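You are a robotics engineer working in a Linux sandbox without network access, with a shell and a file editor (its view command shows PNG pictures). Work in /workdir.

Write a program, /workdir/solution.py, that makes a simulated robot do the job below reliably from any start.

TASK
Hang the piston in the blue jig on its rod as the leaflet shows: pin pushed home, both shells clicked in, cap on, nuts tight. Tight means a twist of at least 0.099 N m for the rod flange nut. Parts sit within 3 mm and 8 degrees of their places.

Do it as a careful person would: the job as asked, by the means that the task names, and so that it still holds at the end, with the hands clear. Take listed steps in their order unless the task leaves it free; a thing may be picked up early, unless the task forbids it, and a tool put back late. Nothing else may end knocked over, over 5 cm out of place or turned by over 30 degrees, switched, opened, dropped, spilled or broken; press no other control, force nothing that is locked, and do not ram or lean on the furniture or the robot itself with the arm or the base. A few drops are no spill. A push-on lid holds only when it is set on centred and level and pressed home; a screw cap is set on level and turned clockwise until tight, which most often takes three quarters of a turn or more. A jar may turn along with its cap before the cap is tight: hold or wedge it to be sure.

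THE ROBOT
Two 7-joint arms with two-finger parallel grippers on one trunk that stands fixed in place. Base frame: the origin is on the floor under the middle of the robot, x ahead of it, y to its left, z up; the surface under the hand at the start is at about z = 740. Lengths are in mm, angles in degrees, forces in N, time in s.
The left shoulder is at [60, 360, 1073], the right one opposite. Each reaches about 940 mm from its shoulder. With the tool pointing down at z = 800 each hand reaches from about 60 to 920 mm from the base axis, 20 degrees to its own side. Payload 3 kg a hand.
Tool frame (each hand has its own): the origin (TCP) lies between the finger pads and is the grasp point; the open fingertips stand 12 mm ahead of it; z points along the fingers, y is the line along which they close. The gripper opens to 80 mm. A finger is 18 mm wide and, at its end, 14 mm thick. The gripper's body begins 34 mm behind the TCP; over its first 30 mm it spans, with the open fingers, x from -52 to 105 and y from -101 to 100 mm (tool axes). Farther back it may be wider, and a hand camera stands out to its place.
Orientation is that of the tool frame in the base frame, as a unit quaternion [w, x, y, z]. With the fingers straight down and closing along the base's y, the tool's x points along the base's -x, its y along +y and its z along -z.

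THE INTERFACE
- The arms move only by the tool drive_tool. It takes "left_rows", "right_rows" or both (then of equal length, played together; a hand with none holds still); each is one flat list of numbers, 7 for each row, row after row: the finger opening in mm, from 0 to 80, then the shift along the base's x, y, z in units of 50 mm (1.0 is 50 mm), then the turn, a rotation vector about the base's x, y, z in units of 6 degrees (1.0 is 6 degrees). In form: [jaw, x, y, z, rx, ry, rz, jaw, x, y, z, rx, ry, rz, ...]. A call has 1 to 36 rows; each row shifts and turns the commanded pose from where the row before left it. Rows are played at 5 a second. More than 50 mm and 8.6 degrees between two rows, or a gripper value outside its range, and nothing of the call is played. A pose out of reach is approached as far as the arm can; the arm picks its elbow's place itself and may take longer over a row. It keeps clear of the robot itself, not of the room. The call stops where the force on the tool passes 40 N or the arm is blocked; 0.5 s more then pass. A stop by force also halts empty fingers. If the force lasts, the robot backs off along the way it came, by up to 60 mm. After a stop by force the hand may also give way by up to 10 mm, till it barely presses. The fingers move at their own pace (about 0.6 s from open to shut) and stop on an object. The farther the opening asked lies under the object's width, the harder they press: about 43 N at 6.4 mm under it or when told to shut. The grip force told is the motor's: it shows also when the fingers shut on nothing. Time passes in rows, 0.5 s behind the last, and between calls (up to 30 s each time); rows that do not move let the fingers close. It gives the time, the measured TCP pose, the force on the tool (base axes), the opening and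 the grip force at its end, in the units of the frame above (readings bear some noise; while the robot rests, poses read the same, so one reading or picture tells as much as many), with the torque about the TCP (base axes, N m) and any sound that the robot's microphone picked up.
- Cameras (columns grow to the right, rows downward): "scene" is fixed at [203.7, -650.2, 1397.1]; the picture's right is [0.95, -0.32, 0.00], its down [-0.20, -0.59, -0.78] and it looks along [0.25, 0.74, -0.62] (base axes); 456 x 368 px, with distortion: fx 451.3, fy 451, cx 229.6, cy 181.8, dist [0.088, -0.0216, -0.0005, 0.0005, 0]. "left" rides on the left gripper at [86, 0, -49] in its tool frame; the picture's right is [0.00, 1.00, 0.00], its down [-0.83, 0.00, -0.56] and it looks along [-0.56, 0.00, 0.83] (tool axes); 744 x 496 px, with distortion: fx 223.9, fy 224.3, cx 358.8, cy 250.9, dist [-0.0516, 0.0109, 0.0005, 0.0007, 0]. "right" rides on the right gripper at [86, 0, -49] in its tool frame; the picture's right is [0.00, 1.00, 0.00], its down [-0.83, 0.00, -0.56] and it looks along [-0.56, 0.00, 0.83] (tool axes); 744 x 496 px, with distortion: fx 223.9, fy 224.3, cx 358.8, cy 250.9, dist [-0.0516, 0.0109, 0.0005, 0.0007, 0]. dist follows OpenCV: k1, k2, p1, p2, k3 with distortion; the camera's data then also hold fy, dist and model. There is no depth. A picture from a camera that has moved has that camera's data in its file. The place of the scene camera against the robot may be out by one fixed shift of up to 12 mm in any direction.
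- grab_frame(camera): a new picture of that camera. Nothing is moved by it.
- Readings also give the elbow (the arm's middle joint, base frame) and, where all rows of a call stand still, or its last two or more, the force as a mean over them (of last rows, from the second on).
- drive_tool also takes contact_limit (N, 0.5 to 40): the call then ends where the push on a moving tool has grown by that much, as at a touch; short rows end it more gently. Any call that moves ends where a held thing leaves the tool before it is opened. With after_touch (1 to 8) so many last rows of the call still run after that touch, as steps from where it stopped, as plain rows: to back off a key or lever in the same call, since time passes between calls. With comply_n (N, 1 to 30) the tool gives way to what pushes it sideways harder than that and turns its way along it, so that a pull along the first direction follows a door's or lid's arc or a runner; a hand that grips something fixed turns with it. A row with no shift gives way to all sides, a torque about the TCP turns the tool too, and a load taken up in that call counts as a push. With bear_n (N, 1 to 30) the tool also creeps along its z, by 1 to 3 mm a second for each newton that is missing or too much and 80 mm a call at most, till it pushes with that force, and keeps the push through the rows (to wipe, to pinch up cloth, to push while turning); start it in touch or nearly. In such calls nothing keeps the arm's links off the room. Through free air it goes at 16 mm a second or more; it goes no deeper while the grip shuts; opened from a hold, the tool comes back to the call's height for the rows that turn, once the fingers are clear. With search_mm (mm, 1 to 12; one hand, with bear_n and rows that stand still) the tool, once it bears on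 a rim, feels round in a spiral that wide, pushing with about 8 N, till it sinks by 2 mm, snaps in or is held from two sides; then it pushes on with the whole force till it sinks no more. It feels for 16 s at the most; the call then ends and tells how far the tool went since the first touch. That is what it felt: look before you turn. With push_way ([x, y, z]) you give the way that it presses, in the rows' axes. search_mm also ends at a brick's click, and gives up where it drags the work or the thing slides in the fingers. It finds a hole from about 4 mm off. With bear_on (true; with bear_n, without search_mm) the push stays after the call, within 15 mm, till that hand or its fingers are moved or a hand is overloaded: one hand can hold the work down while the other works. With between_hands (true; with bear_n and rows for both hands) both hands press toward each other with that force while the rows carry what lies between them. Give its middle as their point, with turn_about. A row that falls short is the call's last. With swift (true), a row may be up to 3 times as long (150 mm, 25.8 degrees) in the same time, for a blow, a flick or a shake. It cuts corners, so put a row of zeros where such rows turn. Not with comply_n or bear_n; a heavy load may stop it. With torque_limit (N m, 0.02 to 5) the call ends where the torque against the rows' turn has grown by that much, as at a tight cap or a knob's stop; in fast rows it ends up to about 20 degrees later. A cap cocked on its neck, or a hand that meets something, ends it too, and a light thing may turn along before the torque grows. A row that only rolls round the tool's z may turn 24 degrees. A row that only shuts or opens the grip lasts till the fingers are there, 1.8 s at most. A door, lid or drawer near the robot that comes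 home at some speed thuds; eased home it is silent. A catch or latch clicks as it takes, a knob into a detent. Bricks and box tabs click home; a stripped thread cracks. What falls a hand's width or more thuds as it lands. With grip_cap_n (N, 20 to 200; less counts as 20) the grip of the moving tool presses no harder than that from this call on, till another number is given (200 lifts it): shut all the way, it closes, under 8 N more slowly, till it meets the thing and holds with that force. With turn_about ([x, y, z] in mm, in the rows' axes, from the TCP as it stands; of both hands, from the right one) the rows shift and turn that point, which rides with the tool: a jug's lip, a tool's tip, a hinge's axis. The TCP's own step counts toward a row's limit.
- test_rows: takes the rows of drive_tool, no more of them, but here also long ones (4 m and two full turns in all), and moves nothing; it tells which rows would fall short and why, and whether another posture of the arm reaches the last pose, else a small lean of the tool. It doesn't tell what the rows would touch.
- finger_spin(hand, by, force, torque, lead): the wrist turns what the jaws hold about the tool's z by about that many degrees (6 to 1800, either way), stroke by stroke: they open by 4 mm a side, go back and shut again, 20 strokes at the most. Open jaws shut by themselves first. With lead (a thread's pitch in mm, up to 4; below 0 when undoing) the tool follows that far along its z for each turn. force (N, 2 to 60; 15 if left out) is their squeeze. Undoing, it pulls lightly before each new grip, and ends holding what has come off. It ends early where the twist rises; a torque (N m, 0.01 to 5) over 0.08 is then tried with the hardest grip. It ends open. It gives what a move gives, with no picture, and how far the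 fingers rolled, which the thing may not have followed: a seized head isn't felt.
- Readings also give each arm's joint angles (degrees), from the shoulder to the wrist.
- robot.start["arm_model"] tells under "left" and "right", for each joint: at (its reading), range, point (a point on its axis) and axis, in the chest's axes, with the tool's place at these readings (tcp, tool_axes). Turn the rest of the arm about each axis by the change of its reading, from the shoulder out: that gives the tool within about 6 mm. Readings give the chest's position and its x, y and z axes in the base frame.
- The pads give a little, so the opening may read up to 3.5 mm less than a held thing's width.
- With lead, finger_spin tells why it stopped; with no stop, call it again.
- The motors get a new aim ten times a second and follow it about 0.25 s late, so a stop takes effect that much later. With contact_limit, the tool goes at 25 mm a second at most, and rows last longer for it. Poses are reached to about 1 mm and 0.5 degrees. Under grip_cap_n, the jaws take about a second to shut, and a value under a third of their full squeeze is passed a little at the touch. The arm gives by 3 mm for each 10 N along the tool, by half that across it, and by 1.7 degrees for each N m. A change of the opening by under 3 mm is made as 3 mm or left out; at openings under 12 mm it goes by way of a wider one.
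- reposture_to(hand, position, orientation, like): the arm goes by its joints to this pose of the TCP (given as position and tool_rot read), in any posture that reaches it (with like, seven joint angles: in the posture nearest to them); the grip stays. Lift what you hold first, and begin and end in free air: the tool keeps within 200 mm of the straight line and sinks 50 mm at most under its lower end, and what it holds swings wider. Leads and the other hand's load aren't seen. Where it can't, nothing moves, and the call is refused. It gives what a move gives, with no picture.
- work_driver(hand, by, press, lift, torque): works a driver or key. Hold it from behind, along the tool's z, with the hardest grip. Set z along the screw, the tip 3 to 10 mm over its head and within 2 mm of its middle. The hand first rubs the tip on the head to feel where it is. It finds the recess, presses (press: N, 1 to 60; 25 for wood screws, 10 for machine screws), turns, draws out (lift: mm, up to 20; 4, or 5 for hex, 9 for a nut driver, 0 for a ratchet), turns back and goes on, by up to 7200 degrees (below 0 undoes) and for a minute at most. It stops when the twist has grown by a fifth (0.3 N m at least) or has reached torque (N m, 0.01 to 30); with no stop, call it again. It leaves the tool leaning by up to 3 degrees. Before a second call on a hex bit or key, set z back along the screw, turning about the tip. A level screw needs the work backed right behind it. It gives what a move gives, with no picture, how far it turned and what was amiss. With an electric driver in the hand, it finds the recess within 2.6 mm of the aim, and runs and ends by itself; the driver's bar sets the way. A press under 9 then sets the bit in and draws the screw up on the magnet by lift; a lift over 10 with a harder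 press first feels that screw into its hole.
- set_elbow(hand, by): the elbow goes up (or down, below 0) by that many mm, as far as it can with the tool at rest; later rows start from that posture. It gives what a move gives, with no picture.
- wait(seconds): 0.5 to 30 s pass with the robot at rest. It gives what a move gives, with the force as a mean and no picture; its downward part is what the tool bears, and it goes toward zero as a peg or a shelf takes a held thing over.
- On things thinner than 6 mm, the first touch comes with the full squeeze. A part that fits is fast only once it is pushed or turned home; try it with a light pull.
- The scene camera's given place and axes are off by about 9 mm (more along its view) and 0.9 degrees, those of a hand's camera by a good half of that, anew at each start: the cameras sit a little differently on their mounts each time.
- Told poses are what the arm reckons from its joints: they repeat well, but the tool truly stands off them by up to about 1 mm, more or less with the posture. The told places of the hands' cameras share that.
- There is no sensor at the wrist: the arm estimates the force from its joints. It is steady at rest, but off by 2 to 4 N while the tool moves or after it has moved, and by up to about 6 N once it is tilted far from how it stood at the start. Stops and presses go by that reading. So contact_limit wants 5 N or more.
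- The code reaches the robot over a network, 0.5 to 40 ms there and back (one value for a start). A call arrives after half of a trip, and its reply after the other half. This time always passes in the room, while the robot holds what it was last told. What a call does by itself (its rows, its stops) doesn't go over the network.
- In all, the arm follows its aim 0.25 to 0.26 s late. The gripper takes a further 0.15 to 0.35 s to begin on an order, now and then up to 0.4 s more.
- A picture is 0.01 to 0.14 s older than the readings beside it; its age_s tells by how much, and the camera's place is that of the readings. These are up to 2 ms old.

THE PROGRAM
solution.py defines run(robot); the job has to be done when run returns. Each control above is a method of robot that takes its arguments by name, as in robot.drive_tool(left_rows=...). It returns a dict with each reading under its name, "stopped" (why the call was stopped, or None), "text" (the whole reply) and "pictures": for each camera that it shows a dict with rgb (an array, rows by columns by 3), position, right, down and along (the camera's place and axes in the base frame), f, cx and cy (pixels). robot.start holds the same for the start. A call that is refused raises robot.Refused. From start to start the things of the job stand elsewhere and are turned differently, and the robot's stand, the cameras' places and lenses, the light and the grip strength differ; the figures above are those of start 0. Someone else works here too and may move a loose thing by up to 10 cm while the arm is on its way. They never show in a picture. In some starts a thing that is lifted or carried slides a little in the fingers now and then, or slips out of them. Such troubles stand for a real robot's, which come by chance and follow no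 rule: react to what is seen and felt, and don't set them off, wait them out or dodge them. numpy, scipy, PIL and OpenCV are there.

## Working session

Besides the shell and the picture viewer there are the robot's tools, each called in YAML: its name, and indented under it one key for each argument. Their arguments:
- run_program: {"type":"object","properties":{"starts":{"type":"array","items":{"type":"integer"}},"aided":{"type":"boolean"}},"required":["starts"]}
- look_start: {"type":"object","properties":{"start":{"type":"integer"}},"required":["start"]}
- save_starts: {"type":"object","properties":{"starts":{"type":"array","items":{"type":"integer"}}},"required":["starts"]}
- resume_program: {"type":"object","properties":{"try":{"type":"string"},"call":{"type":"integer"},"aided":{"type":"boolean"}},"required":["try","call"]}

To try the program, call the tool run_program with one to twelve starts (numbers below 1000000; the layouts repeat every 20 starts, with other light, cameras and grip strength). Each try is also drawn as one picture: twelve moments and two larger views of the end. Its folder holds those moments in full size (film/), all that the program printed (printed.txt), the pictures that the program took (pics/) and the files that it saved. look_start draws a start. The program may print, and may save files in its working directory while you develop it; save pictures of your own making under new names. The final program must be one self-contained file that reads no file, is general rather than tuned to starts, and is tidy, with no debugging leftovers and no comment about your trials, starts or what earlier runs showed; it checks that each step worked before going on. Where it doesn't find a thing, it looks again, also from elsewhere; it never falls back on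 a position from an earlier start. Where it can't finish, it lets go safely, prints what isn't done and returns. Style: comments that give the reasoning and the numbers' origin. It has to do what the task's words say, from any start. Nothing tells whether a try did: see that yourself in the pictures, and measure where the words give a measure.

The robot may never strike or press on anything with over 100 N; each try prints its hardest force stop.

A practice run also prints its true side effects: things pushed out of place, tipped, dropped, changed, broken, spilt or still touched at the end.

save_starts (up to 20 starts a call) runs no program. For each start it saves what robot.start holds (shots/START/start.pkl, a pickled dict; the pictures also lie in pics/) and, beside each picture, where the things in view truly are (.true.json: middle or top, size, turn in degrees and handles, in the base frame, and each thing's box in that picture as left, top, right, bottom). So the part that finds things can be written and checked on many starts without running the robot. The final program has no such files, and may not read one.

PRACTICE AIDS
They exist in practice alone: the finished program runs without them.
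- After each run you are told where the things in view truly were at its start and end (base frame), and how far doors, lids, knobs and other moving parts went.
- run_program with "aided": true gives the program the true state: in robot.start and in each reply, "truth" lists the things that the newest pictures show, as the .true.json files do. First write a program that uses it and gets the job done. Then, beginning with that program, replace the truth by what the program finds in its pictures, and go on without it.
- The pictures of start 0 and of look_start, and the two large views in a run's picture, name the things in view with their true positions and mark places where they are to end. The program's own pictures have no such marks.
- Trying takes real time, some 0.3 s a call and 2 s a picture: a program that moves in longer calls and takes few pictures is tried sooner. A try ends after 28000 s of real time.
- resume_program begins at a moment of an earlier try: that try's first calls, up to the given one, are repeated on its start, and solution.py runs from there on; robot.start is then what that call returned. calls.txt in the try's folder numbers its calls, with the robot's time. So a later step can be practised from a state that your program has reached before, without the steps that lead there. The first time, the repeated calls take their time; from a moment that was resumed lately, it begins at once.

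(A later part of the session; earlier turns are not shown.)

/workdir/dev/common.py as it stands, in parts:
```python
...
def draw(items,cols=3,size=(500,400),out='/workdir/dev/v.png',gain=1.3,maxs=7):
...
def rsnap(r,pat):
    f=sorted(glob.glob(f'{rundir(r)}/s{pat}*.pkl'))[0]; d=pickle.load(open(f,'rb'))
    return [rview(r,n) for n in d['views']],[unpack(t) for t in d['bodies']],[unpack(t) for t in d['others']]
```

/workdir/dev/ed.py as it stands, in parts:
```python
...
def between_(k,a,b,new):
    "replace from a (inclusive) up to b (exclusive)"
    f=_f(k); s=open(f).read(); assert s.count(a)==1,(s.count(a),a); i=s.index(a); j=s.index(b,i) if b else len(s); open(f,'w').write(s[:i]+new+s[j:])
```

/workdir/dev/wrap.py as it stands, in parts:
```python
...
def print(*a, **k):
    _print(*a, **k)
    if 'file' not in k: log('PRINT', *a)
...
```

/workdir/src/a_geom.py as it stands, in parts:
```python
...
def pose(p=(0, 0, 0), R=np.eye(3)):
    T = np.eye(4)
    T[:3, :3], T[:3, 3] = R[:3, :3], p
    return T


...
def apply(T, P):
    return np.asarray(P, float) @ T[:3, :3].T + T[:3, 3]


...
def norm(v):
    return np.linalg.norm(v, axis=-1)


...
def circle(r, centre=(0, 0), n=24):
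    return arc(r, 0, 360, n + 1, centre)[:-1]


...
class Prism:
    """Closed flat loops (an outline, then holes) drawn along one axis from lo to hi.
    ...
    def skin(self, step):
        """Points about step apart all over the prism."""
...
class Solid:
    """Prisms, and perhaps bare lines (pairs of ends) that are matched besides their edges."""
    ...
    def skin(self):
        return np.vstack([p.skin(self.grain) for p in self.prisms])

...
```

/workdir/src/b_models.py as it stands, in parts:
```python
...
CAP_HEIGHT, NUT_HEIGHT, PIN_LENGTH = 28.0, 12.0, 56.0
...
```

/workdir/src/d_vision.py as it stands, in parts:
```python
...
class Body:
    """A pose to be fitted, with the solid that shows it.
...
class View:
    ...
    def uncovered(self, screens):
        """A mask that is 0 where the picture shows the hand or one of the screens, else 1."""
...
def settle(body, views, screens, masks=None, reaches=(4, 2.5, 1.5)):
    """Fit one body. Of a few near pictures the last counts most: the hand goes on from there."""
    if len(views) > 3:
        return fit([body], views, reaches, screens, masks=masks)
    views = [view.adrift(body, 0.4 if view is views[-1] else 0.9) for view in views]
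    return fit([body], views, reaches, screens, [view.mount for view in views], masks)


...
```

```bash
cd /workdir && cat dev/t_loc.py dev/t_nut.py dev/wrap.py dev/mk.sh dev/snap.py dev/l.py; ls runs/028_start26 | head -120 | tr '\n' ' '
```

```text
# t_loc.py RUNGLOB [name pattern] : re-run locate on the near snapshots
exec(open('/workdir/dev/common.py').read())
import re
NAMES = {'rod': 'connecting rod', 'cap': 'rod cap', 'pin': 'wrist pin', 'copper shell': 'copper bearing shell', 'silver shell': 'silver bearing shell', 'first nut': 'nut', 'second nut': 'nut'}
KINDS={'rod':ROD_KIND,'cap':CAP_KIND,'pin':PIN_KIND,'copper shell':SHELL_KIND,'silver shell':SHELL_KIND,'first nut':NUT_KIND,'second nut':NUT_KIND}
SOL={'jig':JIG,'piston':PISTON,'board':BOARD,'tray':TRAY,'leaflet':LEAFLET,'neighbour':NEIGHBOUR}
if os.environ.get('X'): exec(os.environ['X'])
def scene_of(os_,name):
    part=Part(name,KINDS[name],{'copper shell':True,'silver shell':False}.get(name)); sc=Scene([part]); sc.floor=740.
    for k,b in enumerate(os_):
        if b.name in SOL: b.solid=SOL[b.name]
        sc.fixed[b.name if b.name not in sc.fixed else b.name+str(k)]=b
    return sc,part
if __name__=='__main__':
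  items=[]
  for f in sorted(glob.glob(f'/workdir/runs/{sys.argv[1]}/s*_loc_*.pkl')):
    if len(sys.argv)>2 and not re.search(sys.argv[2],f): continue
    d=pickle.load(open(f,'rb'))
    if len(d['views'])>3: continue
    r=f.split('/')[-2]; tag=f.split('/')[-1][1:-4]; name=tag[8:].replace('_',' ')
    vs,bs,os_=rsnap(r,tag); sc,part=scene_of(os_,name)
    tr=[t for t in vs[-1].truth if t['name'].endswith(NAMES[name])]
    if not tr: continue
    ref=apply(bs[0].T,part.solid.middle) if bs else vs[-1].tool[:3,3]
    t=min(tr,key=lambda t:norm(np.array(t['centre'])-ref)); c=np.array(t['centre']); t0=time.time()
    ok=sc.locate(part,vs,c+(3,-3,0),(25,25)); mid=(part.solid.skin.min(0)+part.solid.skin.max(0))/2
    old='%s %s'%((c-apply(bs[0].T,mid)).round(1),bs[0].T[2,:3].round(2)) if bs else ''
    print(r,tag,'tilt',t['tilt'],'|',('err %s up %s sc %.2f %s'%((c-apply(part.body.T,mid)).round(1),part.body.T[2,:3].round(2),part.body.score,'LEAN'*bool(part.body.prior[2]==5))) if ok else 'NONE','| old',old,'%.0fs'%(time.time()-t0),flush=True)
    if ok: items.append((vs[-1],[part.body],r[:3]+tag,os_))
  if items: draw(items[:12],cols=min(4,len(items)),size=(400,340))
exec(open('/workdir/dev/common.py').read())
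import re
def best(vs,others,p,rest):
    masks=[v.uncovered(others) for v in vs]
    span=60 if abs(rest.T[2,2])>.5 else 360
    return max((settle(Body(NUT,pose(p)@rz(a)@rest.T,rest.prior,rz(a),NUT.middle),vs,others,masks) for a in range(0,span,20)),key=lambda b:b.score)
for f in sorted(glob.glob('/workdir/runs/'+sys.argv[1]+'/s*loc_*nut*.pkl')):
    r=f.split('/')[3]; n=os.path.basename(f)[1:-4]
    if len(sys.argv)>2 and not re.search(sys.argv[2],r+n): continue
    vs,bs,others=rsnap(r,n)
    if not bs or bs[0].T[2,3]>800: continue
    p=apply(bs[0].T,NUT.middle); ts=[t for v in vs for t in v.truth if 'nut' in t['name'] and norm(t['centre']-p)<9]
    others=[o for o in others if norm(o.T[:3,3]-p)>12]
    p=np.r_[p[:2],740]
    print(r[:3],r[9:],n[:3],len(vs),'true',ts[-1]['tilt'] if ts else '?','had up %.1f'%bs[0].T[2,2],*['%.2f'%best(vs,others,p,rest).score for rest in NUT_KIND.rests])


# ======== dev logging (not part of the final program) ========
import pickle, time, functools, traceback
np.set_printoptions(suppress=True, precision=1, linewidth=200)
_LOG = open('log.txt', 'w'); _S = {'call': 0, 'truth': {}, 'depth': 0, 'n': 0, 't': 0}
def log(*a): print(' ' * _S['depth'] + ' '.join(str(x) for x in a), file=_LOG, flush=True)
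def _p(T): return '%s' % T[:3, 3].round(1).tolist()
def _tilt(T): return 'tilt %.0f yaw %.0f' % (angle(T[:3, 2], (0, 0, -1)), np.degrees(np.arctan2(-T[1, 0], -T[0, 0])))
_NAMES = {'rod': 'connecting rod', 'cap': 'rod cap', 'pin': 'wrist pin', 'copper shell': 'copper bearing shell', 'silver shell': 'silver bearing shell', 'first nut': 'nut', 'second nut': 'nut', 'piston': 'piston'}
def _true(name, p):
    c = [t for t in _S['truth'] if t['name'].endswith(_NAMES[name])]
    if not c: return ''
    t = min(c, key=lambda t: norm(np.array(t['centre']) - p))
    return 'TRUE-est %s tilt %s yaw %s' % ((np.array(t['centre']) - p).round(1).tolist(), t['tilt'], t['yaw'])
def _mid(b): return (b.solid.skin.min(0) + b.solid.skin.max(0)) / 2
def _wrap(cls, name, after=None, before=None):
    f = getattr(cls, name)
    @functools.wraps(f)
    def g(*a, **k):
        if before: log(before(*a, **k))
        _S['depth'] += bool(before); t = time.process_time()
        try: r = f(*a, **k)
        finally: _S['depth'] -= bool(before)
        if after:
            x = after(r, *a, **k); dt = time.process_time() - t
            if x: log(x, '(cpu %.0fs)' % dt if dt > 2 else '')
        return r
    setattr(cls, name, g)
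_call = Arm.call
def _call2(self, control, **k):
    _S['call'] += 1; err = ''
    try: err = x = _call(self, control, **k); err = x * x.startswith('refused'); return x
    except Setback as e: err = 'SETBACK ' + str(e); raise
    finally:
        r = self.readings; h = self.side
        opt = {a: b for a, b in k.items() if not a.endswith('_rows') and a not in ('hand', 'position', 'orientation', 'like', 'push_way')}
        extra = {a: (r[a] if a == 'fingers rolled' else r.pop(a)) for a in list(r) if not a.startswith(('left', 'right', 'chest', 'text', 'pictures', 'stopped', 'truth', 'time', 'stops so', 'arm_model'))}
        log('#%d t%.0f %s %s%s' % (_S['call'], r['time'], h[0], control[:5], opt or ''), _p(self.tool), 'w', self.width, 'F', r[h + '_wrist_force'], 'J', self.joints.round().astype(int).tolist(),
            ('like %s' % np.round(k['like']).astype(int).tolist()) if 'like' in k and np.abs(self.joints - k['like']).max() > 5 else '', (r['stopped'] or '')[:(50 if 'as much as' in (r['stopped'] or '') else 300)], extra or '', err)
Arm.call = _call2
class _Robot:
    def __init__(s, r): s.r = r; s.start = r.start; s.Refused = r.Refused
    def __getattr__(s, n): return getattr(s.r, n)
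    def grab_frame(s, **k):
        x = s.r.grab_frame(**k); _S['call'] += 1; _S['truth'] = x.get('truth', []); _S['pic'] = x['pictures'][k['camera']]; return x
_look = Arm.look
def _look2(self):
    v = _look(self); _S['n'] += 1; v.n = _S['n']
    cv2.imwrite('v%03d.jpg' % v.n, _S['pic']['rgb'][:, :, ::-1], [1, 98, cv2.IMWRITE_JPEG_SAMPLING_FACTOR, cv2.IMWRITE_JPEG_SAMPLING_FACTOR_444])
    pickle.dump(dict(pic={k: x for k, x in _S['pic'].items() if k != 'rgb'}, tool=v.tool, opening=v.opening, mount=self.mount.T, side=self.side, truth=_S['truth']), open('v%03d.pkl' % v.n, 'wb'))
    log('view', v.n); return v
Arm.look = _look2
def _dump(tag, views, bodies, scene):
    names = {id(b): n for n, b in scene.fixed.items()}; names.update({id(p.body): p.name for p in scene.loose})
    def pack(b): return (names.get(id(b), '?'), b.T, b.held, [(p.axis, p.lo, p.hi, p.loops, p.drawn, p.floor) for p in b.solid.prisms], b.solid.lines, b.prior, b.frame, b.pivot)
    pickle.dump(dict(views=[v.n for v in views], bodies=[pack(b) for b in bodies if b], others=[pack(b) for b in scene.bodies(*bodies)]), open('s%03d_%s.pkl' % (views[-1].n, tag.replace(' ', '_')), 'wb'))
def _located(r, self, part, views, centre, half):
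    _dump('loc_' + part.name, views, [part.body], self)
    if not r: return 'locate %s half %s: NONE %s' % (part.name, half, _true(part.name, np.array(centre)))
    b = part.body; m = apply(b.T, _mid(b))
    return 'locate %s half %s: %s up %s score %.2f %s %s' % (part.name, half, m.round(1).tolist(), b.T[2, :3].round(2).tolist(), b.score, 'LEAN' * bool(b.prior[2] == 5), _true(part.name, m))
_wrap(Scene, 'locate', _located)
_wrap(Scene, 'calibrate', lambda r, s, v: 'calibrate %s jig %s piston %s %.2f %.2f mounts %s' % (r, _p(s.fixed['jig'].T), _p(s.fixed['piston'].T), s.fixed['jig'].score, s.fixed['piston'].score, [x.mount.offset() for x in (v[0], v[-1])]))
_wrap(Scene, 'find_fixtures', lambda r, s, v: 'fixtures %s' % [(n, _p(b.T), round(b.score, 2)) for n, b in s.fixed.items() if n in ('leaflet', 'tray', 'board')])
_refit = refit
def refit(body, views, screens, nudges=(), masks=None):
    b = _refit(body, views, screens, nudges, masks)
    if masks: return b
    if b.held and len(nudges): log('slid? %.2f' % b.score, (apply(b.T, b.pivot) - apply(body.T, body.pivot)).round(1).tolist(), turn_of(b.T @ inv(body.T))[1].round()); return b
    d = inv(body.T) @ b.T
    T = b.placed(views[-1]); nm = {id(PISTON): 'piston', id(ROD): 'rod', id(CAP): 'cap', id(PIN): 'pin', id(NUT): 'first nut'}.get(id(b.solid), 'rod' if len(b.solid.prisms) > 7 else 'cap' if len(b.solid.prisms) == 2 else 'copper shell')
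    mid = {'rod': (0, 0, 68.5), 'piston': (0, 0, -4)}.get(nm, _mid(b)); m = apply(T, mid)
    if nm == 'copper shell': nm = min(('copper shell', 'silver shell'), key=lambda n: min([norm(np.array(t['centre']) - m) for t in _S['truth'] if t['name'].endswith(_NAMES[n])] + [999]))
    log('refit', nm, 'held' * b.held, 'score %.2f' % b.score, 'moved', (apply(b.T, b.pivot) - apply(body.T, body.pivot)).round(1).tolist(), turn_of(b.T @ inv(body.T)).round(1).tolist(), 'at', m.round(1).tolist(), _true(nm, m))
    _dump('refit_' + nm + '_held' * b.held, views, [b, body], _S['scene']); return b
for _n in ('survey', 'look_around', 'recover'): _wrap(Hands, _n, before=lambda *a, n=_n: n.upper())
_wrap(Hands, 'pick', before=lambda s, p, o: 'PICK %s %s grip %d open %.0f cost %.1f %s %s' % (p.name, o.arm.side, o.index // len(p.kind.twins), o.opened, o.cost, _p(o.tool), _tilt(o.tool)))
_wrap(Hands, 'approach', before=lambda s, p, r: 'APPROACH %s to_go %s' % (p.name, r.to_go))
_wrap(Hands, 'drag', before=lambda s, p, r: 'DRAG %s' % p.name)
_wrap(Hands, 'put_down', before=lambda s, a: 'PUT DOWN %s' % a.part.name)
_wrap(Hands, 'plan_drop', lambda r, *a: 'drop cost %.1f at %s tool %s up %s' % (r[0].cost, _p(r[1]), _tilt(r[0].tool), r[2].T[2, :3].round(2).tolist()))
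_wrap(Hands, 'choose', lambda r, s, p, *a: 'CHOSE to %s: %s #%d cost %.1f %s %s' % (p, r.arm.side, r.index, r.cost, _p(r.tool), _tilt(r.tool)))
_wrap(Hands, 'hop', lambda r, s, a, g, q: None if r else 'HOP FAILED to %s %s' % (_p(g), _tilt(g)))
for _n in ('look_over', 'fit_rod', 'fit_pin', 'fit_copper', 'fit_silver', 'fit_cap', 'fit_nut', 'square_up', 'stand_back', 'line_up'): _wrap(Job, _n, before=lambda *a, n=_n: '=== ' + n)
_print = print
def print(*a, **k):
    _print(*a, **k)
    if 'file' not in k: log('PRINT', *a)
def run(robot):
    job = Job(_Robot(robot)); _S['scene'] = job.scene; t = time.process_time()
    if STEPS: job.steps = job.steps[:STEPS] + job.steps[-1:]
    try: job.run()
    except Exception: print(traceback.format_exc()[-700:])
    print('calls %d views %d time %.0f cpu %.0f' % (_S['call'], _S['n'], job.hands.arms[0].readings['time'], time.process_time() - t))
STEPS = 0
#!/bin/bash
# mk.sh [python lines to append]   -> dev build;  mk.sh final -> clean build
cd /workdir
if [ "$1" = final ]; then cat src/*.py > solution.py; else cat src/*.py dev/wrap.py > solution.py; printf "$1\n" >> solution.py; fi
python3 -c "import py_compile; py_compile.compile('solution.py',doraise=True)" && python3 -m pyflakes solution.py 2>/dev/null | head
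# snap.py RUN pat [pat..]: overlay of the fitted bodies on the snapshot's views
exec(open('/workdir/dev/common.py').read())
items=[]
for pat in sys.argv[2:]:
    vs,bs,os_=rsnap(sys.argv[1],pat)
    items+=[(v,bs[:1],f'{pat} v{v.n}',os_) for v in vs[-3:]]
draw(items,cols=min(3,len(items)),size=(520,440))
# l.py RUN FROM [TO] [nth]: compact log; env J=1 joints, A=1 all moves
import sys,re,glob,os
L=open(sorted(glob.glob(f'/workdir/runs/{sys.argv[1]}*/log.txt'))[0]).read().splitlines()
a=sys.argv[2] if len(sys.argv)>2 else ''; b=sys.argv[3] if len(sys.argv)>3 else ''
i=[k for k,l in enumerate(L) if re.search(a,l)][int(sys.argv[4]) if len(sys.argv)>4 else 0]
j=next((k for k in range(i+1,len(L)) if b and re.search(b,L[k])),len(L)-1)
out=[]
for l in L[i:j+1]:
    if re.match(r' *view \d+$',l): continue
    l=l.replace(', ',',').rstrip()
    if not os.environ.get('J'): l=re.sub(r' J \[[^]]*\]','',l); l=re.sub(r' like \[[^]]*\]','',l)
    l=re.sub(r'stopped in row (\d+) \((left|right) hand\): the force on the t?o?o?( |$)',r'T\1 ',l)
    l=re.sub(r"\{'contact_limit': ([0-9.]+)\}",lambda m:'<%g>'%float(m[1]),l)
    l=l.replace('(the readings are from after the stop); the commanded pose is now the measured one','').replace('TRUE-est','err').replace('score ','sc').replace('.0,',',').replace('.0]',']').replace('-0,','0,').replace('-0]','0]')
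    l=re.sub(r' F \[[^]]*\]( +T\d+ *| *| J .*)$',r'\1',l).rstrip(); l=re.sub(r' \(cpu \d+s\)','',l); l=re.sub(r' t\d+ ',' ',l)
    if not os.environ.get('A') and re.match(r' *#\d+ . (repos|drive) \[[^]]*\] w [0-9.]+( J \[[^]]*\])?$',l) and not (out and 'PICK' in out[-2 if len(out)>1 else -1] and '<8>' in out[-1]): continue
    out.append(re.sub(r'(?<=\S)  +',' ',l)[:int(os.environ.get('W',200))])
k=0
while k<len(out):
    n=k
    while n<len(out) and re.search(r'drive<[68]>',out[n]): n+=1
    if n-k>7: print(*out[k:k+2],'   ... %d more'%(n-k-5),*out[n-3:n],sep='\n'); k=n
    else: print(out[k]); k+=1
calls.txt film film.png log.txt pics printed.txt s013_loc_cap.pkl s013_loc_copper_shell.pkl s013_loc_first_nut.pkl s013_loc_pin.pkl s013_loc_rod.pkl s013_loc_second_nut.pkl s013_loc_silver_shell.pkl s015_loc_rod.pkl s017_refit_piston.pkl s017_refit_rod_held.pkl s018_refit_rod.pkl s020_loc_pin.pkl s022_refit_pin_held.pkl s022_refit_piston.pkl s024_refit_piston.pkl s026_loc_copper_shell.pkl s027_refit_copper_shell_held.pkl s029_loc_copper_shell.pkl s032_loc_copper_shell.pkl s034_refit_copper_shell_held.pkl s034_refit_rod.pkl s036_refit_rod.pkl s038_loc_silver_shell.pkl s041_loc_silver_shell.pkl s043_loc_silver_shell.pkl s045_refit_cap.pkl s045_refit_silver_shell_held.pkl s047_refit_cap.pkl s049_loc_cap.pkl s050_refit_cap_held.pkl s052_loc_cap.pkl s055_loc_cap.pkl s057_loc_cap.pkl s058_refit_cap_held.pkl s060_loc_cap.pkl s062_refit_cap_held.pkl s062_refit_rod.pkl s064_loc_first_nut.pkl s066_refit_first_nut_held.pkl s066_refit_rod.pkl s069_refit_rod.pkl s071_loc_second_nut.pkl s072_refit_first_nut_held.pkl s074_loc_second_nut.pkl s075_refit_first_nut_held.pkl s077_loc_second_nut.pkl s078_refit_first_nut_held.pkl s080_loc_second_nut.pkl s083_loc_second_nut.pkl s086_loc_second_nut.pkl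 s089_loc_second_nut.pkl s092_loc_second_nut.pkl s095_loc_second_nut.pkl s098_loc_second_nut.pkl s101_loc_second_nut.pkl s104_loc_second_nut.pkl s107_loc_second_nut.pkl s110_loc_second_nut.pkl s113_loc_second_nut.pkl s116_loc_second_nut.pkl s119_loc_second_nut.pkl s122_loc_second_nut.pkl s125_loc_second_nut.pkl s128_loc_second_nut.pkl s131_loc_second_nut.pkl s134_loc_second_nut.pkl s137_loc_second_nut.pkl s140_loc_second_nut.pkl s143_loc_second_nut.pkl s146_loc_second_nut.pkl s149_loc_second_nut.pkl s152_loc_second_nut.pkl s155_loc_second_nut.pkl s158_loc_second_nut.pkl s161_loc_second_nut.pkl s164_loc_second_nut.pkl s167_loc_second_nut.pkl s170_loc_second_nut.pkl s173_loc_second_nut.pkl s176_loc_second_nut.pkl s179_loc_second_nut.pkl s181_loc_second_nut.pkl s183_loc_second_nut.pkl s186_loc_second_nut.pkl s189_loc_second_nut.pkl s192_loc_second_nut.pkl s202_loc_second_nut.pkl s205_loc_second_nut.pkl s208_loc_second_nut.pkl s210_loc_second_nut.pkl s213_loc_second_nut.pkl s215_loc_second_nut.pkl s217_loc_second_nut.pkl s220_loc_second_nut.pkl s222_loc_second_nut.pkl s225_loc_second_nut.pkl s227_loc_second_nut.pkl s230_loc_second_nut.pkl s232_loc_second_nut.pkl s235_loc_second_nut.pkl s238_loc_second_nut.pkl s241_loc_second_nut.pkl s244_loc_second_nut.pkl s247_loc_second_nut.pkl s250_loc_second_nut.pkl s253_loc_second_nut.pkl s256_loc_second_nut.pkl s258_loc_second_nut.pkl solution.py v001.jpg v001.pkl v002.jpg v002.pkl v003.jpg 
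```

```bash
cd /workdir && cat dev/common.py; W=170 python3 dev/l.py 028_start26 "APPROACH second nut" "RECOVER" | head -60
```

```text
import sys,pickle,glob,json,time,os
G={}
def build(*extra):
    fs=sorted(glob.glob('/workdir/src/*.py'))
    return ''.join(open(f).read() for f in fs)
for f in sorted(glob.glob('/workdir/src/*.py')): exec(compile(open(f).read(),f,'exec'),globals())
np.set_printoptions(suppress=True,precision=2,linewidth=170)
def newmount(): return Body(None,np.eye(4),[6,6,6,.7,.7,.7])
def loadview(d,n,mounts):
    p=pickle.load(open(f'{d}/{n}.pkl','rb')); h=p['hand']; q=p['poses'][h+'_tool_rot']
    v=View(p,pose(p['poses'][h+'_position'],Rotation.from_quat([*q[1:],q[0]]).as_matrix()),p['poses'][h+'_width'],mounts[h]); v.n=n; v.raw=p['rgb']; return v
def truth(s):
    T={}
    for c in ['scene','right','left']:
        for t in json.load(open(f'/workdir/shots/{s%20}/pics/000_{c}.true.json'))['things']: T.setdefault((t['name'],tuple(t['centre'])),t)
    return list(T.values())
def draw(items,cols=3,size=(500,400),out='/workdir/dev/v.png',gain=1.3,maxs=7):
    # items: (view, bodies[, title])
    ims=[]
    for it in items:
        v,bs=it[:2]
        uvs=[edge_points(b,v,list(bs)+list(it[3] if len(it)>3 else []),2.0)[1] for b in bs]
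        uv=np.vstack([u for u in uvs]+[np.zeros((0,2))])
        if len(uv)==0: uv=np.array([[0,0],v.size])
        c=(uv.max(0)+uv.min(0))/2; s=min(maxs,(np.array(size)/((uv.max(0)-uv.min(0))*1.15+10)).min())
        M=np.array([[-s,0,size[0]/2+s*c[0]],[0,-s,size[1]/2+s*c[1]]])
        im=cv2.warpAffine(np.clip(v.rgb[:,:,::-1]*gain,0,255).astype(np.uint8),M,size,flags=cv2.INTER_CUBIC)
        for u,col in zip(uvs,[(0,255,0),(0,0,255),(255,255,0),(255,0,255),(0,255,255)]*5):
            for q in u@M[:,:2].T+M[:,2]: cv2.rectangle(im,(int(round(q[0])),int(round(q[1]))),(int(round(q[0]))+(s>3),int(round(q[1]))+(s>3)),col,-1)
        cv2.putText(im,str(it[2]) if len(it)>2 else str(getattr(v,'n','')),(4,14),0,0.5,(0,255,255)); ims.append(im)
    while len(ims)%cols: ims.append(ims[0]*0)
    cv2.imwrite(out,np.vstack([np.hstack(ims[i:i+cols]) for i in range(0,len(ims),cols)]))
def rundir(r): return sorted(glob.glob(f'/workdir/runs/{r}*'))[0]
_M={}
def rview(r,n,mounts=None):
    d=rundir(r); p=pickle.load(open(f'{d}/v{n:03d}.pkl','rb'))
    pic=dict(p['pic']); pic['rgb']=cv2.imread(f'{d}/v{n:03d}.jpg')[:,:,::-1]
    if mounts is None: m=newmount(); m.T=p['mount'].copy()
    else: m=mounts[p['side']]
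    v=View(pic,p['tool'],p['opening'],m); v.n=n; v.side=p['side']; v.truth=p['truth']; v.logged=p['mount']; return v
def unpack(t):
    name,T,held,prisms,lines,prior,frame,pivot=t
    b=Body(Solid(*[Prism(a,lo,hi,*loops,drawn=dr,floor=fl) for a,lo,hi,loops,dr,fl in prisms],lines=lines),T,prior,frame,pivot,held); b.name=name; return b
def rsnap(r,pat):
    f=sorted(glob.glob(f'{rundir(r)}/s{pat}*.pkl'))[0]; d=pickle.load(open(f,'rb'))
    return [rview(r,n) for n in d['views']],[unpack(t) for t in d['bodies']],[unpack(t) for t in d['others']]
 APPROACH second nut to_go [12.9 23.9 34.9]
  locate second nut half (25,25): [391.1,-136.5,746] up [0,0,-1] sc0.75 err [0.9,-0.5,0] tilt 0 yaw 13.0
 PICK second nut left grip 18 open 31 cost 33.4 [392.6,-136.8,756.4] tilt 40 yaw -9
  #402 l drive<8> [392.6,-136.5,756.5] w 30.7
  #403 l drive [392.6,-136.5,756.6] w 12.2
 PUT DOWN second nut
  drop cost 24.1 at [434.5,-127,754.3] tool tilt 22 yaw -150 up [0,1,0]
  slid? 0.41 [0.5,0.1,0.3] -19.0
  refit first nut held sc0.26 moved [-0.3,0,-0.2] [0,0,0] at [429.7,-130.6,797.2] err [0.3,0.6,0.8] tilt 62 yaw -100.0
  #409 l drive<8> [437.6,-125.1,757.4] w 12.2
 APPROACH second nut to_go [12.9 23.9 34.9]
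  locate second nut half (25,25): [437.8,-126.1,746] up [0,0,-1] sc0.42 err [-3.8,2.1,0] tilt 90 yaw 99.0
 PICK second nut left grip 18 open 31 cost 33.5 [436.4,-126.7,756.4] tilt 40 yaw -156
  #419 l drive<8> [436.4,-125.7,756.4] w 31.2
  #420 l drive [436.4,-125.8,756.6] w 13.8
 PUT DOWN second nut
  drop cost 24.1 at [434.5,-127,754.3] tool tilt 22 yaw -150 up [0,1,0]
  slid? 0.21 [4.5,0,-5.6] -0.0
  refit first nut held sc0.04 moved [-0.7,0,-0.6] [0,-0.1,0] at [429.6,-130.4,796.8] err [-0.6,0.4,2.2] tilt 152 yaw 29.0
  #426 l drive<8> [437.1,-125.5,757.1] w 13.8
 APPROACH second nut to_go [12.9 23.9 34.9]
  locate second nut half (25,25): [434.4,-127.7,746] up [0,0,-1] sc0.85
 PICK second nut left grip 18 open 31 cost 33.5 [433.1,-128.4,756.4] tilt 40 yaw -150
  #436 l drive<8> [433.4,-128.8,755.7] w 30.7
  #437 l drive [433.4,-128.9,755.8] w 13.8
 PUT DOWN second nut
  drop cost 24.1 at [434.5,-127,754.3] tool tilt 22 yaw -150 up [0,1,0]
  slid? 0.60 [1,0.1,1] -19.0
  refit first nut held sc0.55 moved [0,0.1,-0.1] [0,-0.2,0] at [429.7,-130.4,796.7] err [0.3,0.4,0.3] tilt 118 yaw 32.0
  #443 l drive<8> [436.4,-125.8,756.9] w 13.8
 APPROACH second nut to_go [12.9 23.9 34.9]
  locate second nut half (25,25): [435.7,-125.2,747.7] up [1,-0.02,-0.05] sc0.53 LEAN err [-0.7,0.2,-1.7] tilt 90 yaw 97.0
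 DRAG second nut
  locate second nut half (25,25): [435.2,-125.1,747.8] up [1,-0.03,0.04] sc0.44 LEAN err [-0.2,0.1,-1.8] tilt 90 yaw 97.0
  #460 l drive<8> [451.4,-78.7,772.8] w 80.1
  #461 l drive<8> [451.7,-78.9,766.8] w 79.8
 APPROACH second nut to_go [12.9 23.9 34.9]
  LOOK_AROUND
  locate second nut half (25,25): [435.1,-124.6,747.7] up [1,0,-0.05] sc0.43 LEAN err [-0.1,-0.4,-1.7] tilt 90 yaw 104.0
 DRAG second nut
  locate second nut half (25,25): [435.1,-125.2,747.5] up [0.46,-0.89,-0.02] sc0.41 LEAN err [-0.1,0.2,-1.5] tilt 90 yaw 104.0
  #477 l drive<8> [450.4,-77.8,772.1] w 80.1
  #478 l drive<8> [451.3,-78.7,767] w 80.1
 APPROACH second nut to_go [12.9 23.9 34.9]
  LOOK_AROUND
  locate second nut half (25,25): [435.3,-124.9,748.1] up [0.49,-0.87,-0.07] sc0.46 LEAN err [-0.3,-0.1,-2.1] tilt 90 yaw 104.0
 DRAG second nut
  locate second nut half (25,25): [434.8,-125.2,747.8] up [0.47,-0.88,0.04] sc0.41 LEAN err [0.2,0.2,-1.8] tilt 90 yaw 104.0
  #494 l drive<8> [452.6,-78.2,773.1] w 80.1
  #495 l drive<8> [452.9,-78.5,766.7] w 79.8
 APPROACH second nut to_go [12.9 23.9 34.9]
  LOOK_AROUND
  locate second nut half (25,25): [435.2,-124.8,748.3] up [0.48,-0.87,-0.09] sc0.41 LEAN err [-0.2,-0.2,-2.3] tilt 90 yaw 104.0
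 DRAG second nut
  locate second nut half (25,25): [435.3,-125.4,747.9] up [0.45,-0.89,0.05] sc0.44 LEAN err [-0.3,0.4,-1.9] tilt 90 yaw 104.0
  #511 l drive<8> [451.8,-78.2,772.6] w 80.1
  #512 l drive<8> [452.7,-78.9,766.7] w 79.8
 APPROACH second nut to_go [12.9 23.9 34.9]
  LOOK_AROUND
  locate second nut half (25,25): [435.1,-124.7,747.8] up [0.49,-0.87,-0.08] sc0.42 LEAN err [-0.1,-0.3,-1.8] tilt 90 yaw 104.0
```

```bash
cd /workdir && time python3 dev/t_loc.py 028_start26 "s0[78].*nut"
```

```text
028_start26 071_loc_second_nut tilt 0 | err [ 0.6 -0.7 -0. ] up [ 0. -0.  1.] sc 0.73  | old [ 0.9 -0.5  0. ] [ 0.  0. -1.] 1s
028_start26 074_loc_second_nut tilt 90 | err [-4.1  1.9 -0. ] up [0. 0. 1.] sc 0.39  | old [-3.8  2.1  0. ] [-0. -0. -1.] 3s
028_start26 080_loc_second_nut tilt 90 | err [-2.1  2.4 -0.4] up [-0.  1. -0.] sc 0.46  | old [-0.7  0.2 -1.7] [ 1.   -0.02 -0.05] 3s
028_start26 083_loc_second_nut tilt 90 | err [-0.2  0.2 -1.7] up [ 0.46 -0.88  0.05] sc 0.45 LEAN | old [-0.2  0.1 -1.8] [ 1.   -0.03  0.04] 3s
028_start26 086_loc_second_nut tilt 90 | err [ 2.8 -2.4 -0.4] up [-0.  1.  0.] sc 0.34  | old [-0.1 -0.4 -1.7] [ 1.   -0.   -0.05] 3s
028_start26 089_loc_second_nut tilt 90 | err [ 2.5 -2.7 -0.4] up [0. 1. 0.] sc 0.39  | old [-0.1  0.2 -1.5] [ 0.46 -0.89 -0.02] 2s
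real	0m19.367s
user	0m19.092s
sys	0m0.313s
```

```bash
cd /workdir && cat > dev/t_side.py <<'E'
exec(open('/workdir/dev/common.py').read())
items=[]
for n in ('074','080','083','086'):
    vs,bs,others=rsnap('028_start26',n+'_loc')
    p=apply(bs[0].T,NUT.middle); t=[t for v in vs for t in v.truth if 'nut' in t['name'] and norm(t['centre']-p)<9][-1]
    print(n,t)
    rest=NUT_KIND.rests[1]; c=np.r_[t['centre'][:2],740]
    masks=[v.uncovered(others) for v in vs]
    res=[settle(Body(NUT,pose(c)@rz(a)@rest.T,rest.prior,rz(a),NUT.middle),vs,others,masks) for a in range(0,360,15)]
    print(*['%.2f'%b.score for b in res])
    b=max(res,key=lambda b:b.score); print(apply(b.T,NUT.middle),b.T[:3,2])
    items+=[(v,[b],f'{n} v{v.n}',others) for v in vs[-3:]]
draw(items,cols=5,size=(300,260),maxs=9)
E
python3 dev/t_side.py
```

```text
074 {'name': 'rod flange nut', 'centre': [434.0, -124.0, 746.0], 'size': [13.0, 15.0, 12.0], 'yaw': 99.0, 'tilt': 90, 'foot_top_z': [740.0, 753.0]}
0.15 0.19 0.10 0.13 0.07 0.09 0.09 0.18 0.30 0.30 0.15 0.05 0.16 0.19 0.10 0.17 0.14 0.02 -0.02 0.12 0.26 0.28 0.21 0.05
[ 434.08 -123.85  746.4 ] [0.88 0.47 0.  ]
080 {'name': 'rod flange nut', 'centre': [435.0, -125.0, 746.0], 'size': [13.0, 15.0, 12.0], 'yaw': 97.0, 'tilt': 90, 'foot_top_z': [740.0, 753.0]}
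0.07 0.14 0.07 0.17 0.17 0.09 0.05 0.18 0.38 0.35 0.15 0.05 0.07 0.16 0.08 0.23 0.22 0.06 0.09 0.44 0.46 0.37 0.19 0.09
[ 435.13 -124.61  746.4 ] [-0.84 -0.54 -0.  ]
083 {'name': 'rod flange nut', 'centre': [435.0, -125.0, 746.0], 'size': [13.0, 15.0, 12.0], 'yaw': 97.0, 'tilt': 90, 'foot_top_z': [740.0, 753.0]}
0.06 0.14 0.14 0.17 0.16 0.01 0.03 0.21 0.27 0.26 0.12 0.05 0.04 0.09 0.14 0.11 0.09 0.04 0.05 0.27 0.31 0.27 0.13 0.04
[ 435.04 -124.71  746.41] [-0.86 -0.51  0.  ]
086 {'name': 'rod flange nut', 'centre': [435.0, -125.0, 746.0], 'size': [13.0, 15.0, 12.0], 'yaw': 104.0, 'tilt': 90, 'foot_top_z': [740.0, 753.0]}
0.11 0.18 0.18 0.21 0.14 0.03 0.05 0.17 0.27 0.24 0.14 0.07 0.08 0.19 0.22 0.24 0.16 0.05 0.05 0.23 0.31 0.24 0.15 0.07
[ 435.16 -124.5   746.41] [-0.85 -0.52 -0.  ]
```

View /workdir/dev/v.png

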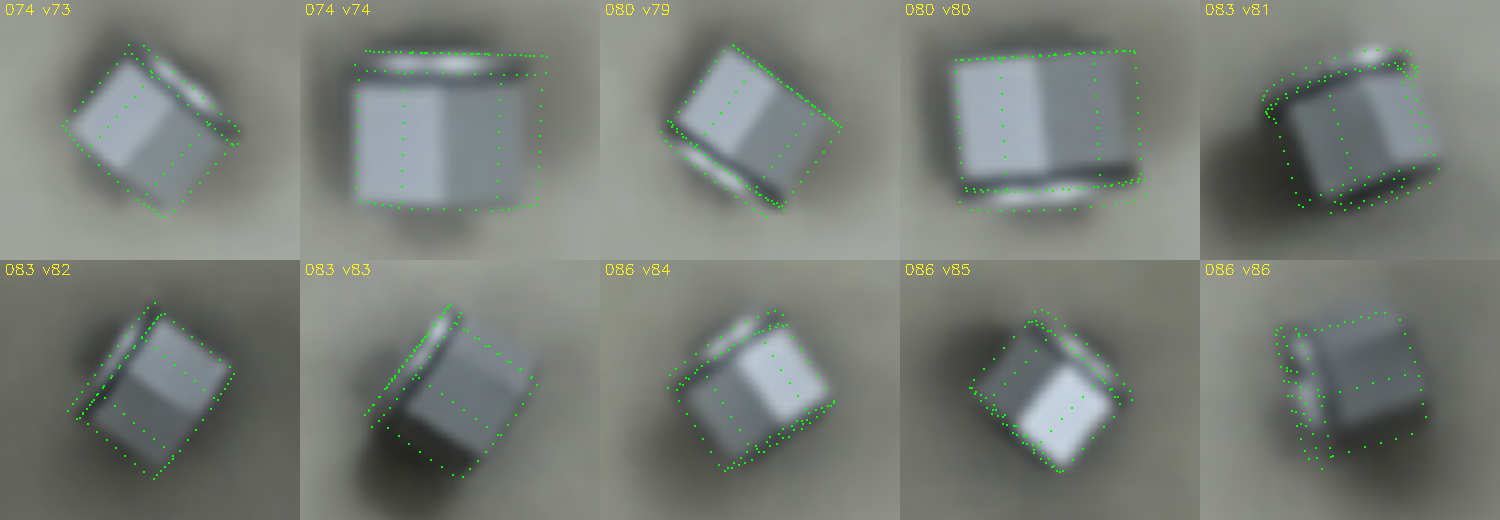

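```bash
cd /workdir && for r in runs/02[6-8]_*; do grep -A3 "PICK .* nut" $r/log.txt 2>/dev/null | grep -E "PICK|drive \[" | awk '/PICK/{g=$6;n=0} /drive \[/{for(i=1;i<=NF;i++) if($i=="w" && $(i+1)<20) print "grip",g,"w",$(i+1)}' | tr '\n' ';'; echo " $r"; done; grep -h "locate first nut half (25" runs/028*/log.txt | cut -c1-170
```

```text
grip 0 w 14.0;grip 0 w 14.0; runs/026_start20
grip 0 w 14.1; runs/026_start21
grip 0 w 13.9; runs/026_start22
grip 4 w 13.8;grip 1 w 13.8;grip 0 w 12.2;grip 0 w 14.0; runs/026_start23
grip 0 w 14.0;grip 0 w 14.0; runs/026_start24
 runs/026_start25
 runs/027_start21
 runs/027_start22
 runs/027_start25
 runs/027_start26
 runs/027_start27
grip 4 w 13.8;grip 0 w 14.0; runs/027_start28
grip 0 w 14.1;grip 0 w 14.1; runs/028_start21
grip 0 w 13.9;grip 0 w 13.9; runs/028_start22
grip 5 w 13.9;grip 0 w 13.9;grip 4 w 13.9;grip 0 w 13.9; runs/028_start25
grip 0 w 13.8;grip 18 w 12.2;grip 18 w 13.8;grip 18 w 13.8; runs/028_start26
grip 0 w 14.1;grip 0 w 14.1; runs/028_start27
grip 4 w 13.8;grip 1 w 14.0; runs/028_start28
  locate first nut half (25, 25): [454.2, 111.6, 746.0] up [-0.0, 0.0, 1.0] score 0.57  TRUE-est [-1.2, -0.6, -0.0] tilt 0 yaw -67.0 
  locate first nut half (25, 25): [336.6, -144.9, 746.0] up [-0.0, 0.0, 1.0] score 0.58  TRUE-est [-0.6, 0.9, 0.0] tilt 0 yaw -173.0 
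  locate first nut half (25, 25): [665.7, -11.8, 746.0] up [-0.0, -0.0, 1.0] score 0.53  TRUE-est [0.3, -0.2, 0.0] tilt 0 yaw 4.0 
  locate first nut half (25, 25): [659.6, -81.1, 746.0] up [0.0, -0.0, 1.0] score 0.54  TRUE-est [0.4, 0.1, 0.0] tilt 0 yaw -139.0 
  locate first nut half (25, 25): [513.6, 70.4, 746.0] up [-0.0, -0.0, 1.0] score 0.47  TRUE-est [0.4, -0.4, -0.0] tilt 0 yaw 9.0 
  locate first nut half (25, 25): [445.1, -118.5, 746.0] up [-0.0, 0.0, 1.0] score 0.43  TRUE-est [-0.1, 0.5, -0.0] tilt 0 yaw 153.0 
  locate first nut half (25, 25): [738.4, 39.9, 746.0] up [0.0, 0.0, 1.0] score 0.52  TRUE-est [0.6, 0.1, 0.0] tilt 0 yaw 95.0 
  locate first nut half (25, 25): [759.7, 150.3, 746.0] up [0.0, -0.0, 1.0] score 0.57  TRUE-est [0.3, 0.7, 0.0] tilt 0 yaw 140.0 
```

```bash
cd /workdir && python3 - <<'E'
exec(open('/workdir/dev/ed.py').read())
between_('b','# A nut\'s origin','def hand_solid','''# A nut's origin is in the middle of its flange's face. Along y it measures 13 mm between the
# jaws and when it lies on its side, though that is where its hexagon shows two corners.
NUT = Solid(Prism(2, 1.5, NUT_HEIGHT, arc(7.4, 30, 330, 6), circle(3.7, n=16)),
            Prism(2, 0, 1.5, circle(7.7, n=16), circle(3.7, n=16)))
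NUT.skin = Prism(2, 0, NUT_HEIGHT, circle(7.4, n=6)).skin(6)


''')
E
cat dev/ed.py; sed -n 88,100p src/b_models.py; python3 dev/t_side.py; python3 dev/t_loc.py 028_start26 "s(0[789]|10).*nut"
```

```text
import glob
def _f(k): return '/workdir/'+k if '/' in k else glob.glob('/workdir/src/%s_*.py'%k)[0]
def rep(k,old,new):
    f=_f(k); s=open(f).read(); assert s.count(old)==1,(s.count(old),old[:80]); open(f,'w').write(s.replace(old,new))
def between_(k,a,b,new):
    "replace from a (inclusive) up to b (exclusive)"
    f=_f(k); s=open(f).read(); assert s.count(a)==1,(s.count(a),a); i=s.index(a); j=s.index(b,i) if b else len(s); open(f,'w').write(s[:i]+new+s[j:])
PIN_ON_BOARD = shift(0, 40, 17)
TRAY = Solid(Prism(2, 0, 30, rect(-55, 55, -60, 60), rect(-52, 52, -57, 57)), grain=10)
# The next work place along the bench, seen from the jig: another leaflet and another jig.
NEIGHBOUR = Solid(Prism(2, 0, 270, rect(200, 420, -800, -405), drawn=False),
                  Prism(2, 0, 140, rect(-100, 200, -700, -530), drawn=False), grain=30)
PIN = Solid(Prism(0, -27.7, 27.7, circle(8.9), circle(5.3)), grain=7)
# A nut's origin is in the middle of its flange's face. Along y it measures 13 mm between the
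# jaws and when it lies on its side, though that is where its hexagon shows two corners.
NUT = Solid(Prism(2, 1.5, NUT_HEIGHT, arc(7.4, 30, 330, 6), circle(3.7, n=16)),
            Prism(2, 0, 1.5, circle(7.7, n=16), circle(3.7, n=16)))
NUT.skin = Prism(2, 0, NUT_HEIGHT, circle(7.4, n=6)).skin(6)


074 {'name': 'rod flange nut', 'centre': [434.0, -124.0, 746.0], 'size': [13.0, 15.0, 12.0], 'yaw': 99.0, 'tilt': 90, 'foot_top_z': [740.0, 753.0]}
0.06 0.13 0.13 0.08 0.06 0.03 0.16 0.34 0.48 0.41 0.19 0.02 0.07 0.14 0.15 0.15 0.15 0.02 0.05 0.22 0.35 0.36 0.28 0.06
[ 434.34 -124.3   746.41] [0.88 0.48 0.  ]
080 {'name': 'rod flange nut', 'centre': [435.0, -125.0, 746.0], 'size': [13.0, 15.0, 12.0], 'yaw': 97.0, 'tilt': 90, 'foot_top_z': [740.0, 753.0]}
0.02 0.07 0.14 0.11 0.11 0.05 0.09 0.24 0.43 0.40 0.30 0.01 0.03 0.10 0.12 0.19 0.18 0.05 0.14 0.55 0.61 0.58 0.45 0.10
[ 435.46 -125.17  746.4 ] [-0.84 -0.55 -0.  ]
083 {'name': 'rod flange nut', 'centre': [435.0, -125.0, 746.0], 'size': [13.0, 15.0, 12.0], 'yaw': 97.0, 'tilt': 90, 'foot_top_z': [740.0, 753.0]}
0.02 0.12 0.17 0.15 0.13 0.03 0.05 0.34 0.40 0.39 0.28 0.05 0.03 0.09 0.14 0.13 0.10 0.02 0.06 0.39 0.43 0.39 0.26 0.04
[ 435.16 -124.94  746.41] [-0.84 -0.54  0.  ]
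086 {'name': 'rod flange nut', 'centre': [435.0, -125.0, 746.0], 'size': [13.0, 15.0, 12.0], 'yaw': 104.0, 'tilt': 90, 'foot_top_z': [740.0, 753.0]}
0.06 0.20 0.23 0.24 0.16 0.03 0.10 0.24 0.34 0.35 0.25 0.09 0.06 0.18 0.25 0.27 0.19 0.06 0.08 0.34 0.41 0.37 0.26 0.06
[ 435.25 -124.86  746.42] [-0.85 -0.53 -0.  ]
028_start26 071_loc_second_nut tilt 0 | err [ 1.  -0.7 -0. ] up [ 0. -0.  1.] sc 0.74  | old [ 0.9 -0.5  0. ] [ 0.  0. -1.] 1s
028_start26 074_loc_second_nut tilt 90 | err [-0.4  0.3 -0.4] up [-0.  1.  0.] sc 0.48  | old [-3.8  2.1  0. ] [-0. -0. -1.] 2s
028_start26 080_loc_second_nut tilt 90 | err [-0.5  0.1 -0.4] up [ 0.  1. -0.] sc 0.62  | old [-0.7  0.2 -1.7] [ 1.   -0.02 -0.05] 1s
028_start26 083_loc_second_nut tilt 90 | err [-0.2 -0.1 -0.4] up [-0.  1.  0.] sc 0.43  | old [-0.2  0.1 -1.8] [ 1.   -0.03  0.04] 3s
028_start26 086_loc_second_nut tilt 90 | err [-0.3 -0.2 -0.4] up [-0.  1. -0.] sc 0.41  | old [-0.1 -0.4 -1.7] [ 1.   -0.   -0.05] 3s
028_start26 089_loc_second_nut tilt 90 | err [-0.2 -0.  -0.4] up [0. 1. 0.] sc 0.40  | old [-0.1  0.2 -1.5] [ 0.46 -0.89 -0.02] 4s
028_start26 092_loc_second_nut tilt 90 | err [-0.2  0.2 -0.4] up [ 0.  1. -0.] sc 0.42  | old [-0.3 -0.1 -2.1] [ 0.49 -0.87 -0.07] 3s
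028_start26 095_loc_second_nut tilt 90 | err [ 0.9  0.4 -0.4] up [ 0.  1. -0.] sc 0.41  | old [ 0.2  0.2 -1.8] [ 0.47 -0.88  0.04] 3s
028_start26 098_loc_second_nut tilt 90 | err [-0.3  0.1 -0.4] up [ 0.  1. -0.] sc 0.41  | old [-0.2 -0.2 -2.3] [ 0.48 -0.87 -0.09] 3s
028_start26 101_loc_second_nut tilt 90 | err [-0.1 -0.1 -0.4] up [0. 1. 0.] sc 0.43  | old [-0.3  0.4 -1.9] [ 0.45 -0.89  0.05] 2s
028_start26 104_loc_second_nut tilt 90 | err [-0.  -0.  -0.4] up [ 0.  1. -0.] sc 0.43  | old [-0.1 -0.3 -1.8] [ 0.49 -0.87 -0.08] 2s
028_start26 107_loc_second_nut tilt 90 | err [-0.1  0.  -0.4] up [0. 1. 0.] sc 0.39  | old [-0.1  0.2 -1.6] [ 0.46 -0.89  0.01] 3s
```

```bash
cd /workdir && cat runs/028_start22/printed.txt | cut -c1-160; grep -n -B12 -A3 -E "passed its limit|blocked" runs/028_start22/log.txt | grep -v "view [0-9]" | cut -c1-230 | head -70
```

```text
Setback: there is no clear way for the left arm
Setback: there is no clear way for the left arm
Setback: there is no clear way for the left arm
Done: pin home, both shells clicked in, cap on, both nuts tight.
calls 535 views 86 time 1116 cpu 217
482- #368 t579 l repos [480.3, 244.5, 820.9] w 0.0 F [-0.6, -0.1, 2.6] J [-10, 17, 12, 146, 86, 47, 22]    
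483- #369 t580 l repos [480.5, 244.9, 816.6] w 0.0 F [0.9, -0.1, 2.2] J [-9, 21, 9, 139, 62, 54, 26]    
485- refit cap  score 0.67 moved [0.4, -0.3, -0.0] [0.0, 0.0, 0.2] at [479.8, 238.9, 754.0] TRUE-est [-0.8, 1.1, -0.0] tilt 0 yaw -100.0
486- #371 t582 l drive [480.4, 244.8, 816.6] w 0.0 F [0.5, 0.3, 2.2] J [-9, 21, 9, 139, 62, 54, 26]    
487- #372 t583 l drive [480.4, 244.8, 816.6] w 19.0 F [0.5, 0.2, 2.2] J [-9, 21, 9, 139, 62, 54, 26]    
488- #373 t588 l drive{'contact_limit': 6} [480.7, 244.6, 784.0] w 19.0 F [1.4, 0.6, 4.3] J [-7, 26, 8, 137, 65, 52, 23]    
489- #374 t588 l drive [480.5, 244.6, 787.9] w 19.0 F [1.2, -0.6, 1.5] J [-7, 26, 8, 137, 64, 52, 23]    
490- #375 t589 l drive [480.5, 244.6, 787.9] w 0.0 F [1.2, -0.6, 1.5] J [-7, 26, 8, 137, 64, 52, 23]    
491- #376 t592 l drive{'contact_limit': 12} [481.5, 244.6, 769.1] w 0.0 F [1.8, 0.4, 6.2] J [-7, 29, 8, 135, 65, 51, 21]  stopped in row 13 (left hand): the force on the to  
492- #377 t594 l drive{'contact_limit': 22} [482.0, 244.9, 768.7] w 0.0 F [3.1, 1.3, 7.7] J [-7, 29, 8, 135, 66, 51, 21]  stopped in row 6 (left hand): the force on the too  
493: #378 t596 l drive{'contact_limit': 30} [483.1, 245.5, 768.1] w 4.8 F [-1.0, 0.5, 8.0] J [-8, 29, 8, 135, 66, 52, 20]  stopped in row 7 (left hand): the force on the tool passed its limit at 40 N (the readings are from after t
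494- #379 t597 l drive [480.7, 244.2, 813.0] w 0.0 F [1.2, -1.0, 1.7] J [-7, 21, 8, 139, 63, 54, 26]    
495- #380 t598 l drive [480.5, 244.2, 816.8] w 0.0 F [0.8, 0.0, 2.1] J [-7, 21, 8, 139, 63, 54, 26]    
496-=== fit_cap
```

```bash
cd /workdir && grep -n -E "HOP FAILED|no clear way" runs/028_*/log.txt | cut -c1-160; grep -n -B6 -A2 -E "blocked" runs/028_start26/log.txt | grep -v "view [0-9]" | cut -c1-230 | head -24
```

```text
runs/028_start22/log.txt:173:  HOP FAILED to [288.0, 109.5, 802.1] tilt 48 yaw 110 
runs/028_start22/log.txt:183:  HOP FAILED to [318.1, 109.6, 792.1] tilt 48 yaw 70 
runs/028_start22/log.txt:356: HOP FAILED to [542.6, 175.9, 817.8] tilt 0 yaw 22 
runs/028_start22/log.txt:358: HOP FAILED to [420.0, 200.0, 1080.0] tilt 0 yaw -0 
runs/028_start22/log.txt:359:PRINT Setback: there is no clear way for the left arm
runs/028_start22/log.txt:390: HOP FAILED to [543.0, 176.0, 818.4] tilt 0 yaw 22 
runs/028_start22/log.txt:392: HOP FAILED to [420.0, 200.0, 1080.0] tilt 0 yaw -0 
runs/028_start22/log.txt:393:PRINT Setback: there is no clear way for the left arm
runs/028_start22/log.txt:518:  HOP FAILED to [472.9, 238.0, 853.6] tilt 90 yaw 10 
runs/028_start22/log.txt:520:  HOP FAILED to [420.0, 200.0, 1080.0] tilt 0 yaw -0 
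runs/028_start22/log.txt:521:PRINT Setback: there is no clear way for the left arm
runs/028_start22/log.txt:540:  HOP FAILED to [514.7, 245.4, 854.9] tilt 42 yaw 10 
runs/028_start25/log.txt:405:  HOP FAILED to [554.4, 285.6, 818.5] tilt 90 yaw 105 
1064-  #829 t1440 r drive [436.5, -128.4, 800.1] w 29.4 F [0.0, -1.6, -0.2] J [-34, 34, 57, 142, -61, 33, -124]    
1066-  locate second nut half (25, 25): [435.9, -125.4, 748.3] up [0.47, 0.87, 0.14] score 0.45 LEAN TRUE-est [-0.9, 0.4, -2.3] tilt 90 yaw 104.0 (cpu 3s)
1067-  #831 t1444 r repos [440.9, -106.3, 801.1] w 29.4 F [0.5, 0.0, 1.7] J [-1, 31, 39, 127, -40, 59, -68]    
1068-  #832 t1446 r repos [446.5, -85.5, 800.8] w 29.4 F [0.4, -0.2, -0.8] J [30, 38, 15, 109, -30, 80, -10]    
1070:  #834 t1448 r drive [460.7, -94.9, 795.2] w 29.4 F [-0.1, 0.0, 0.6] J [26, 42, 12, 102, -17, 84, -1]  stopped in row 5 (right hand): the arm was blocked; the commanded pose is now the measured one {'the right wrist leant on 
1071:PRINT Setback: the right arm was stopped (stopped in row 5 (right hand): the arm was blocked; the commanded pose is now th)
1072-RECOVER
1073-=== fit_nut
```

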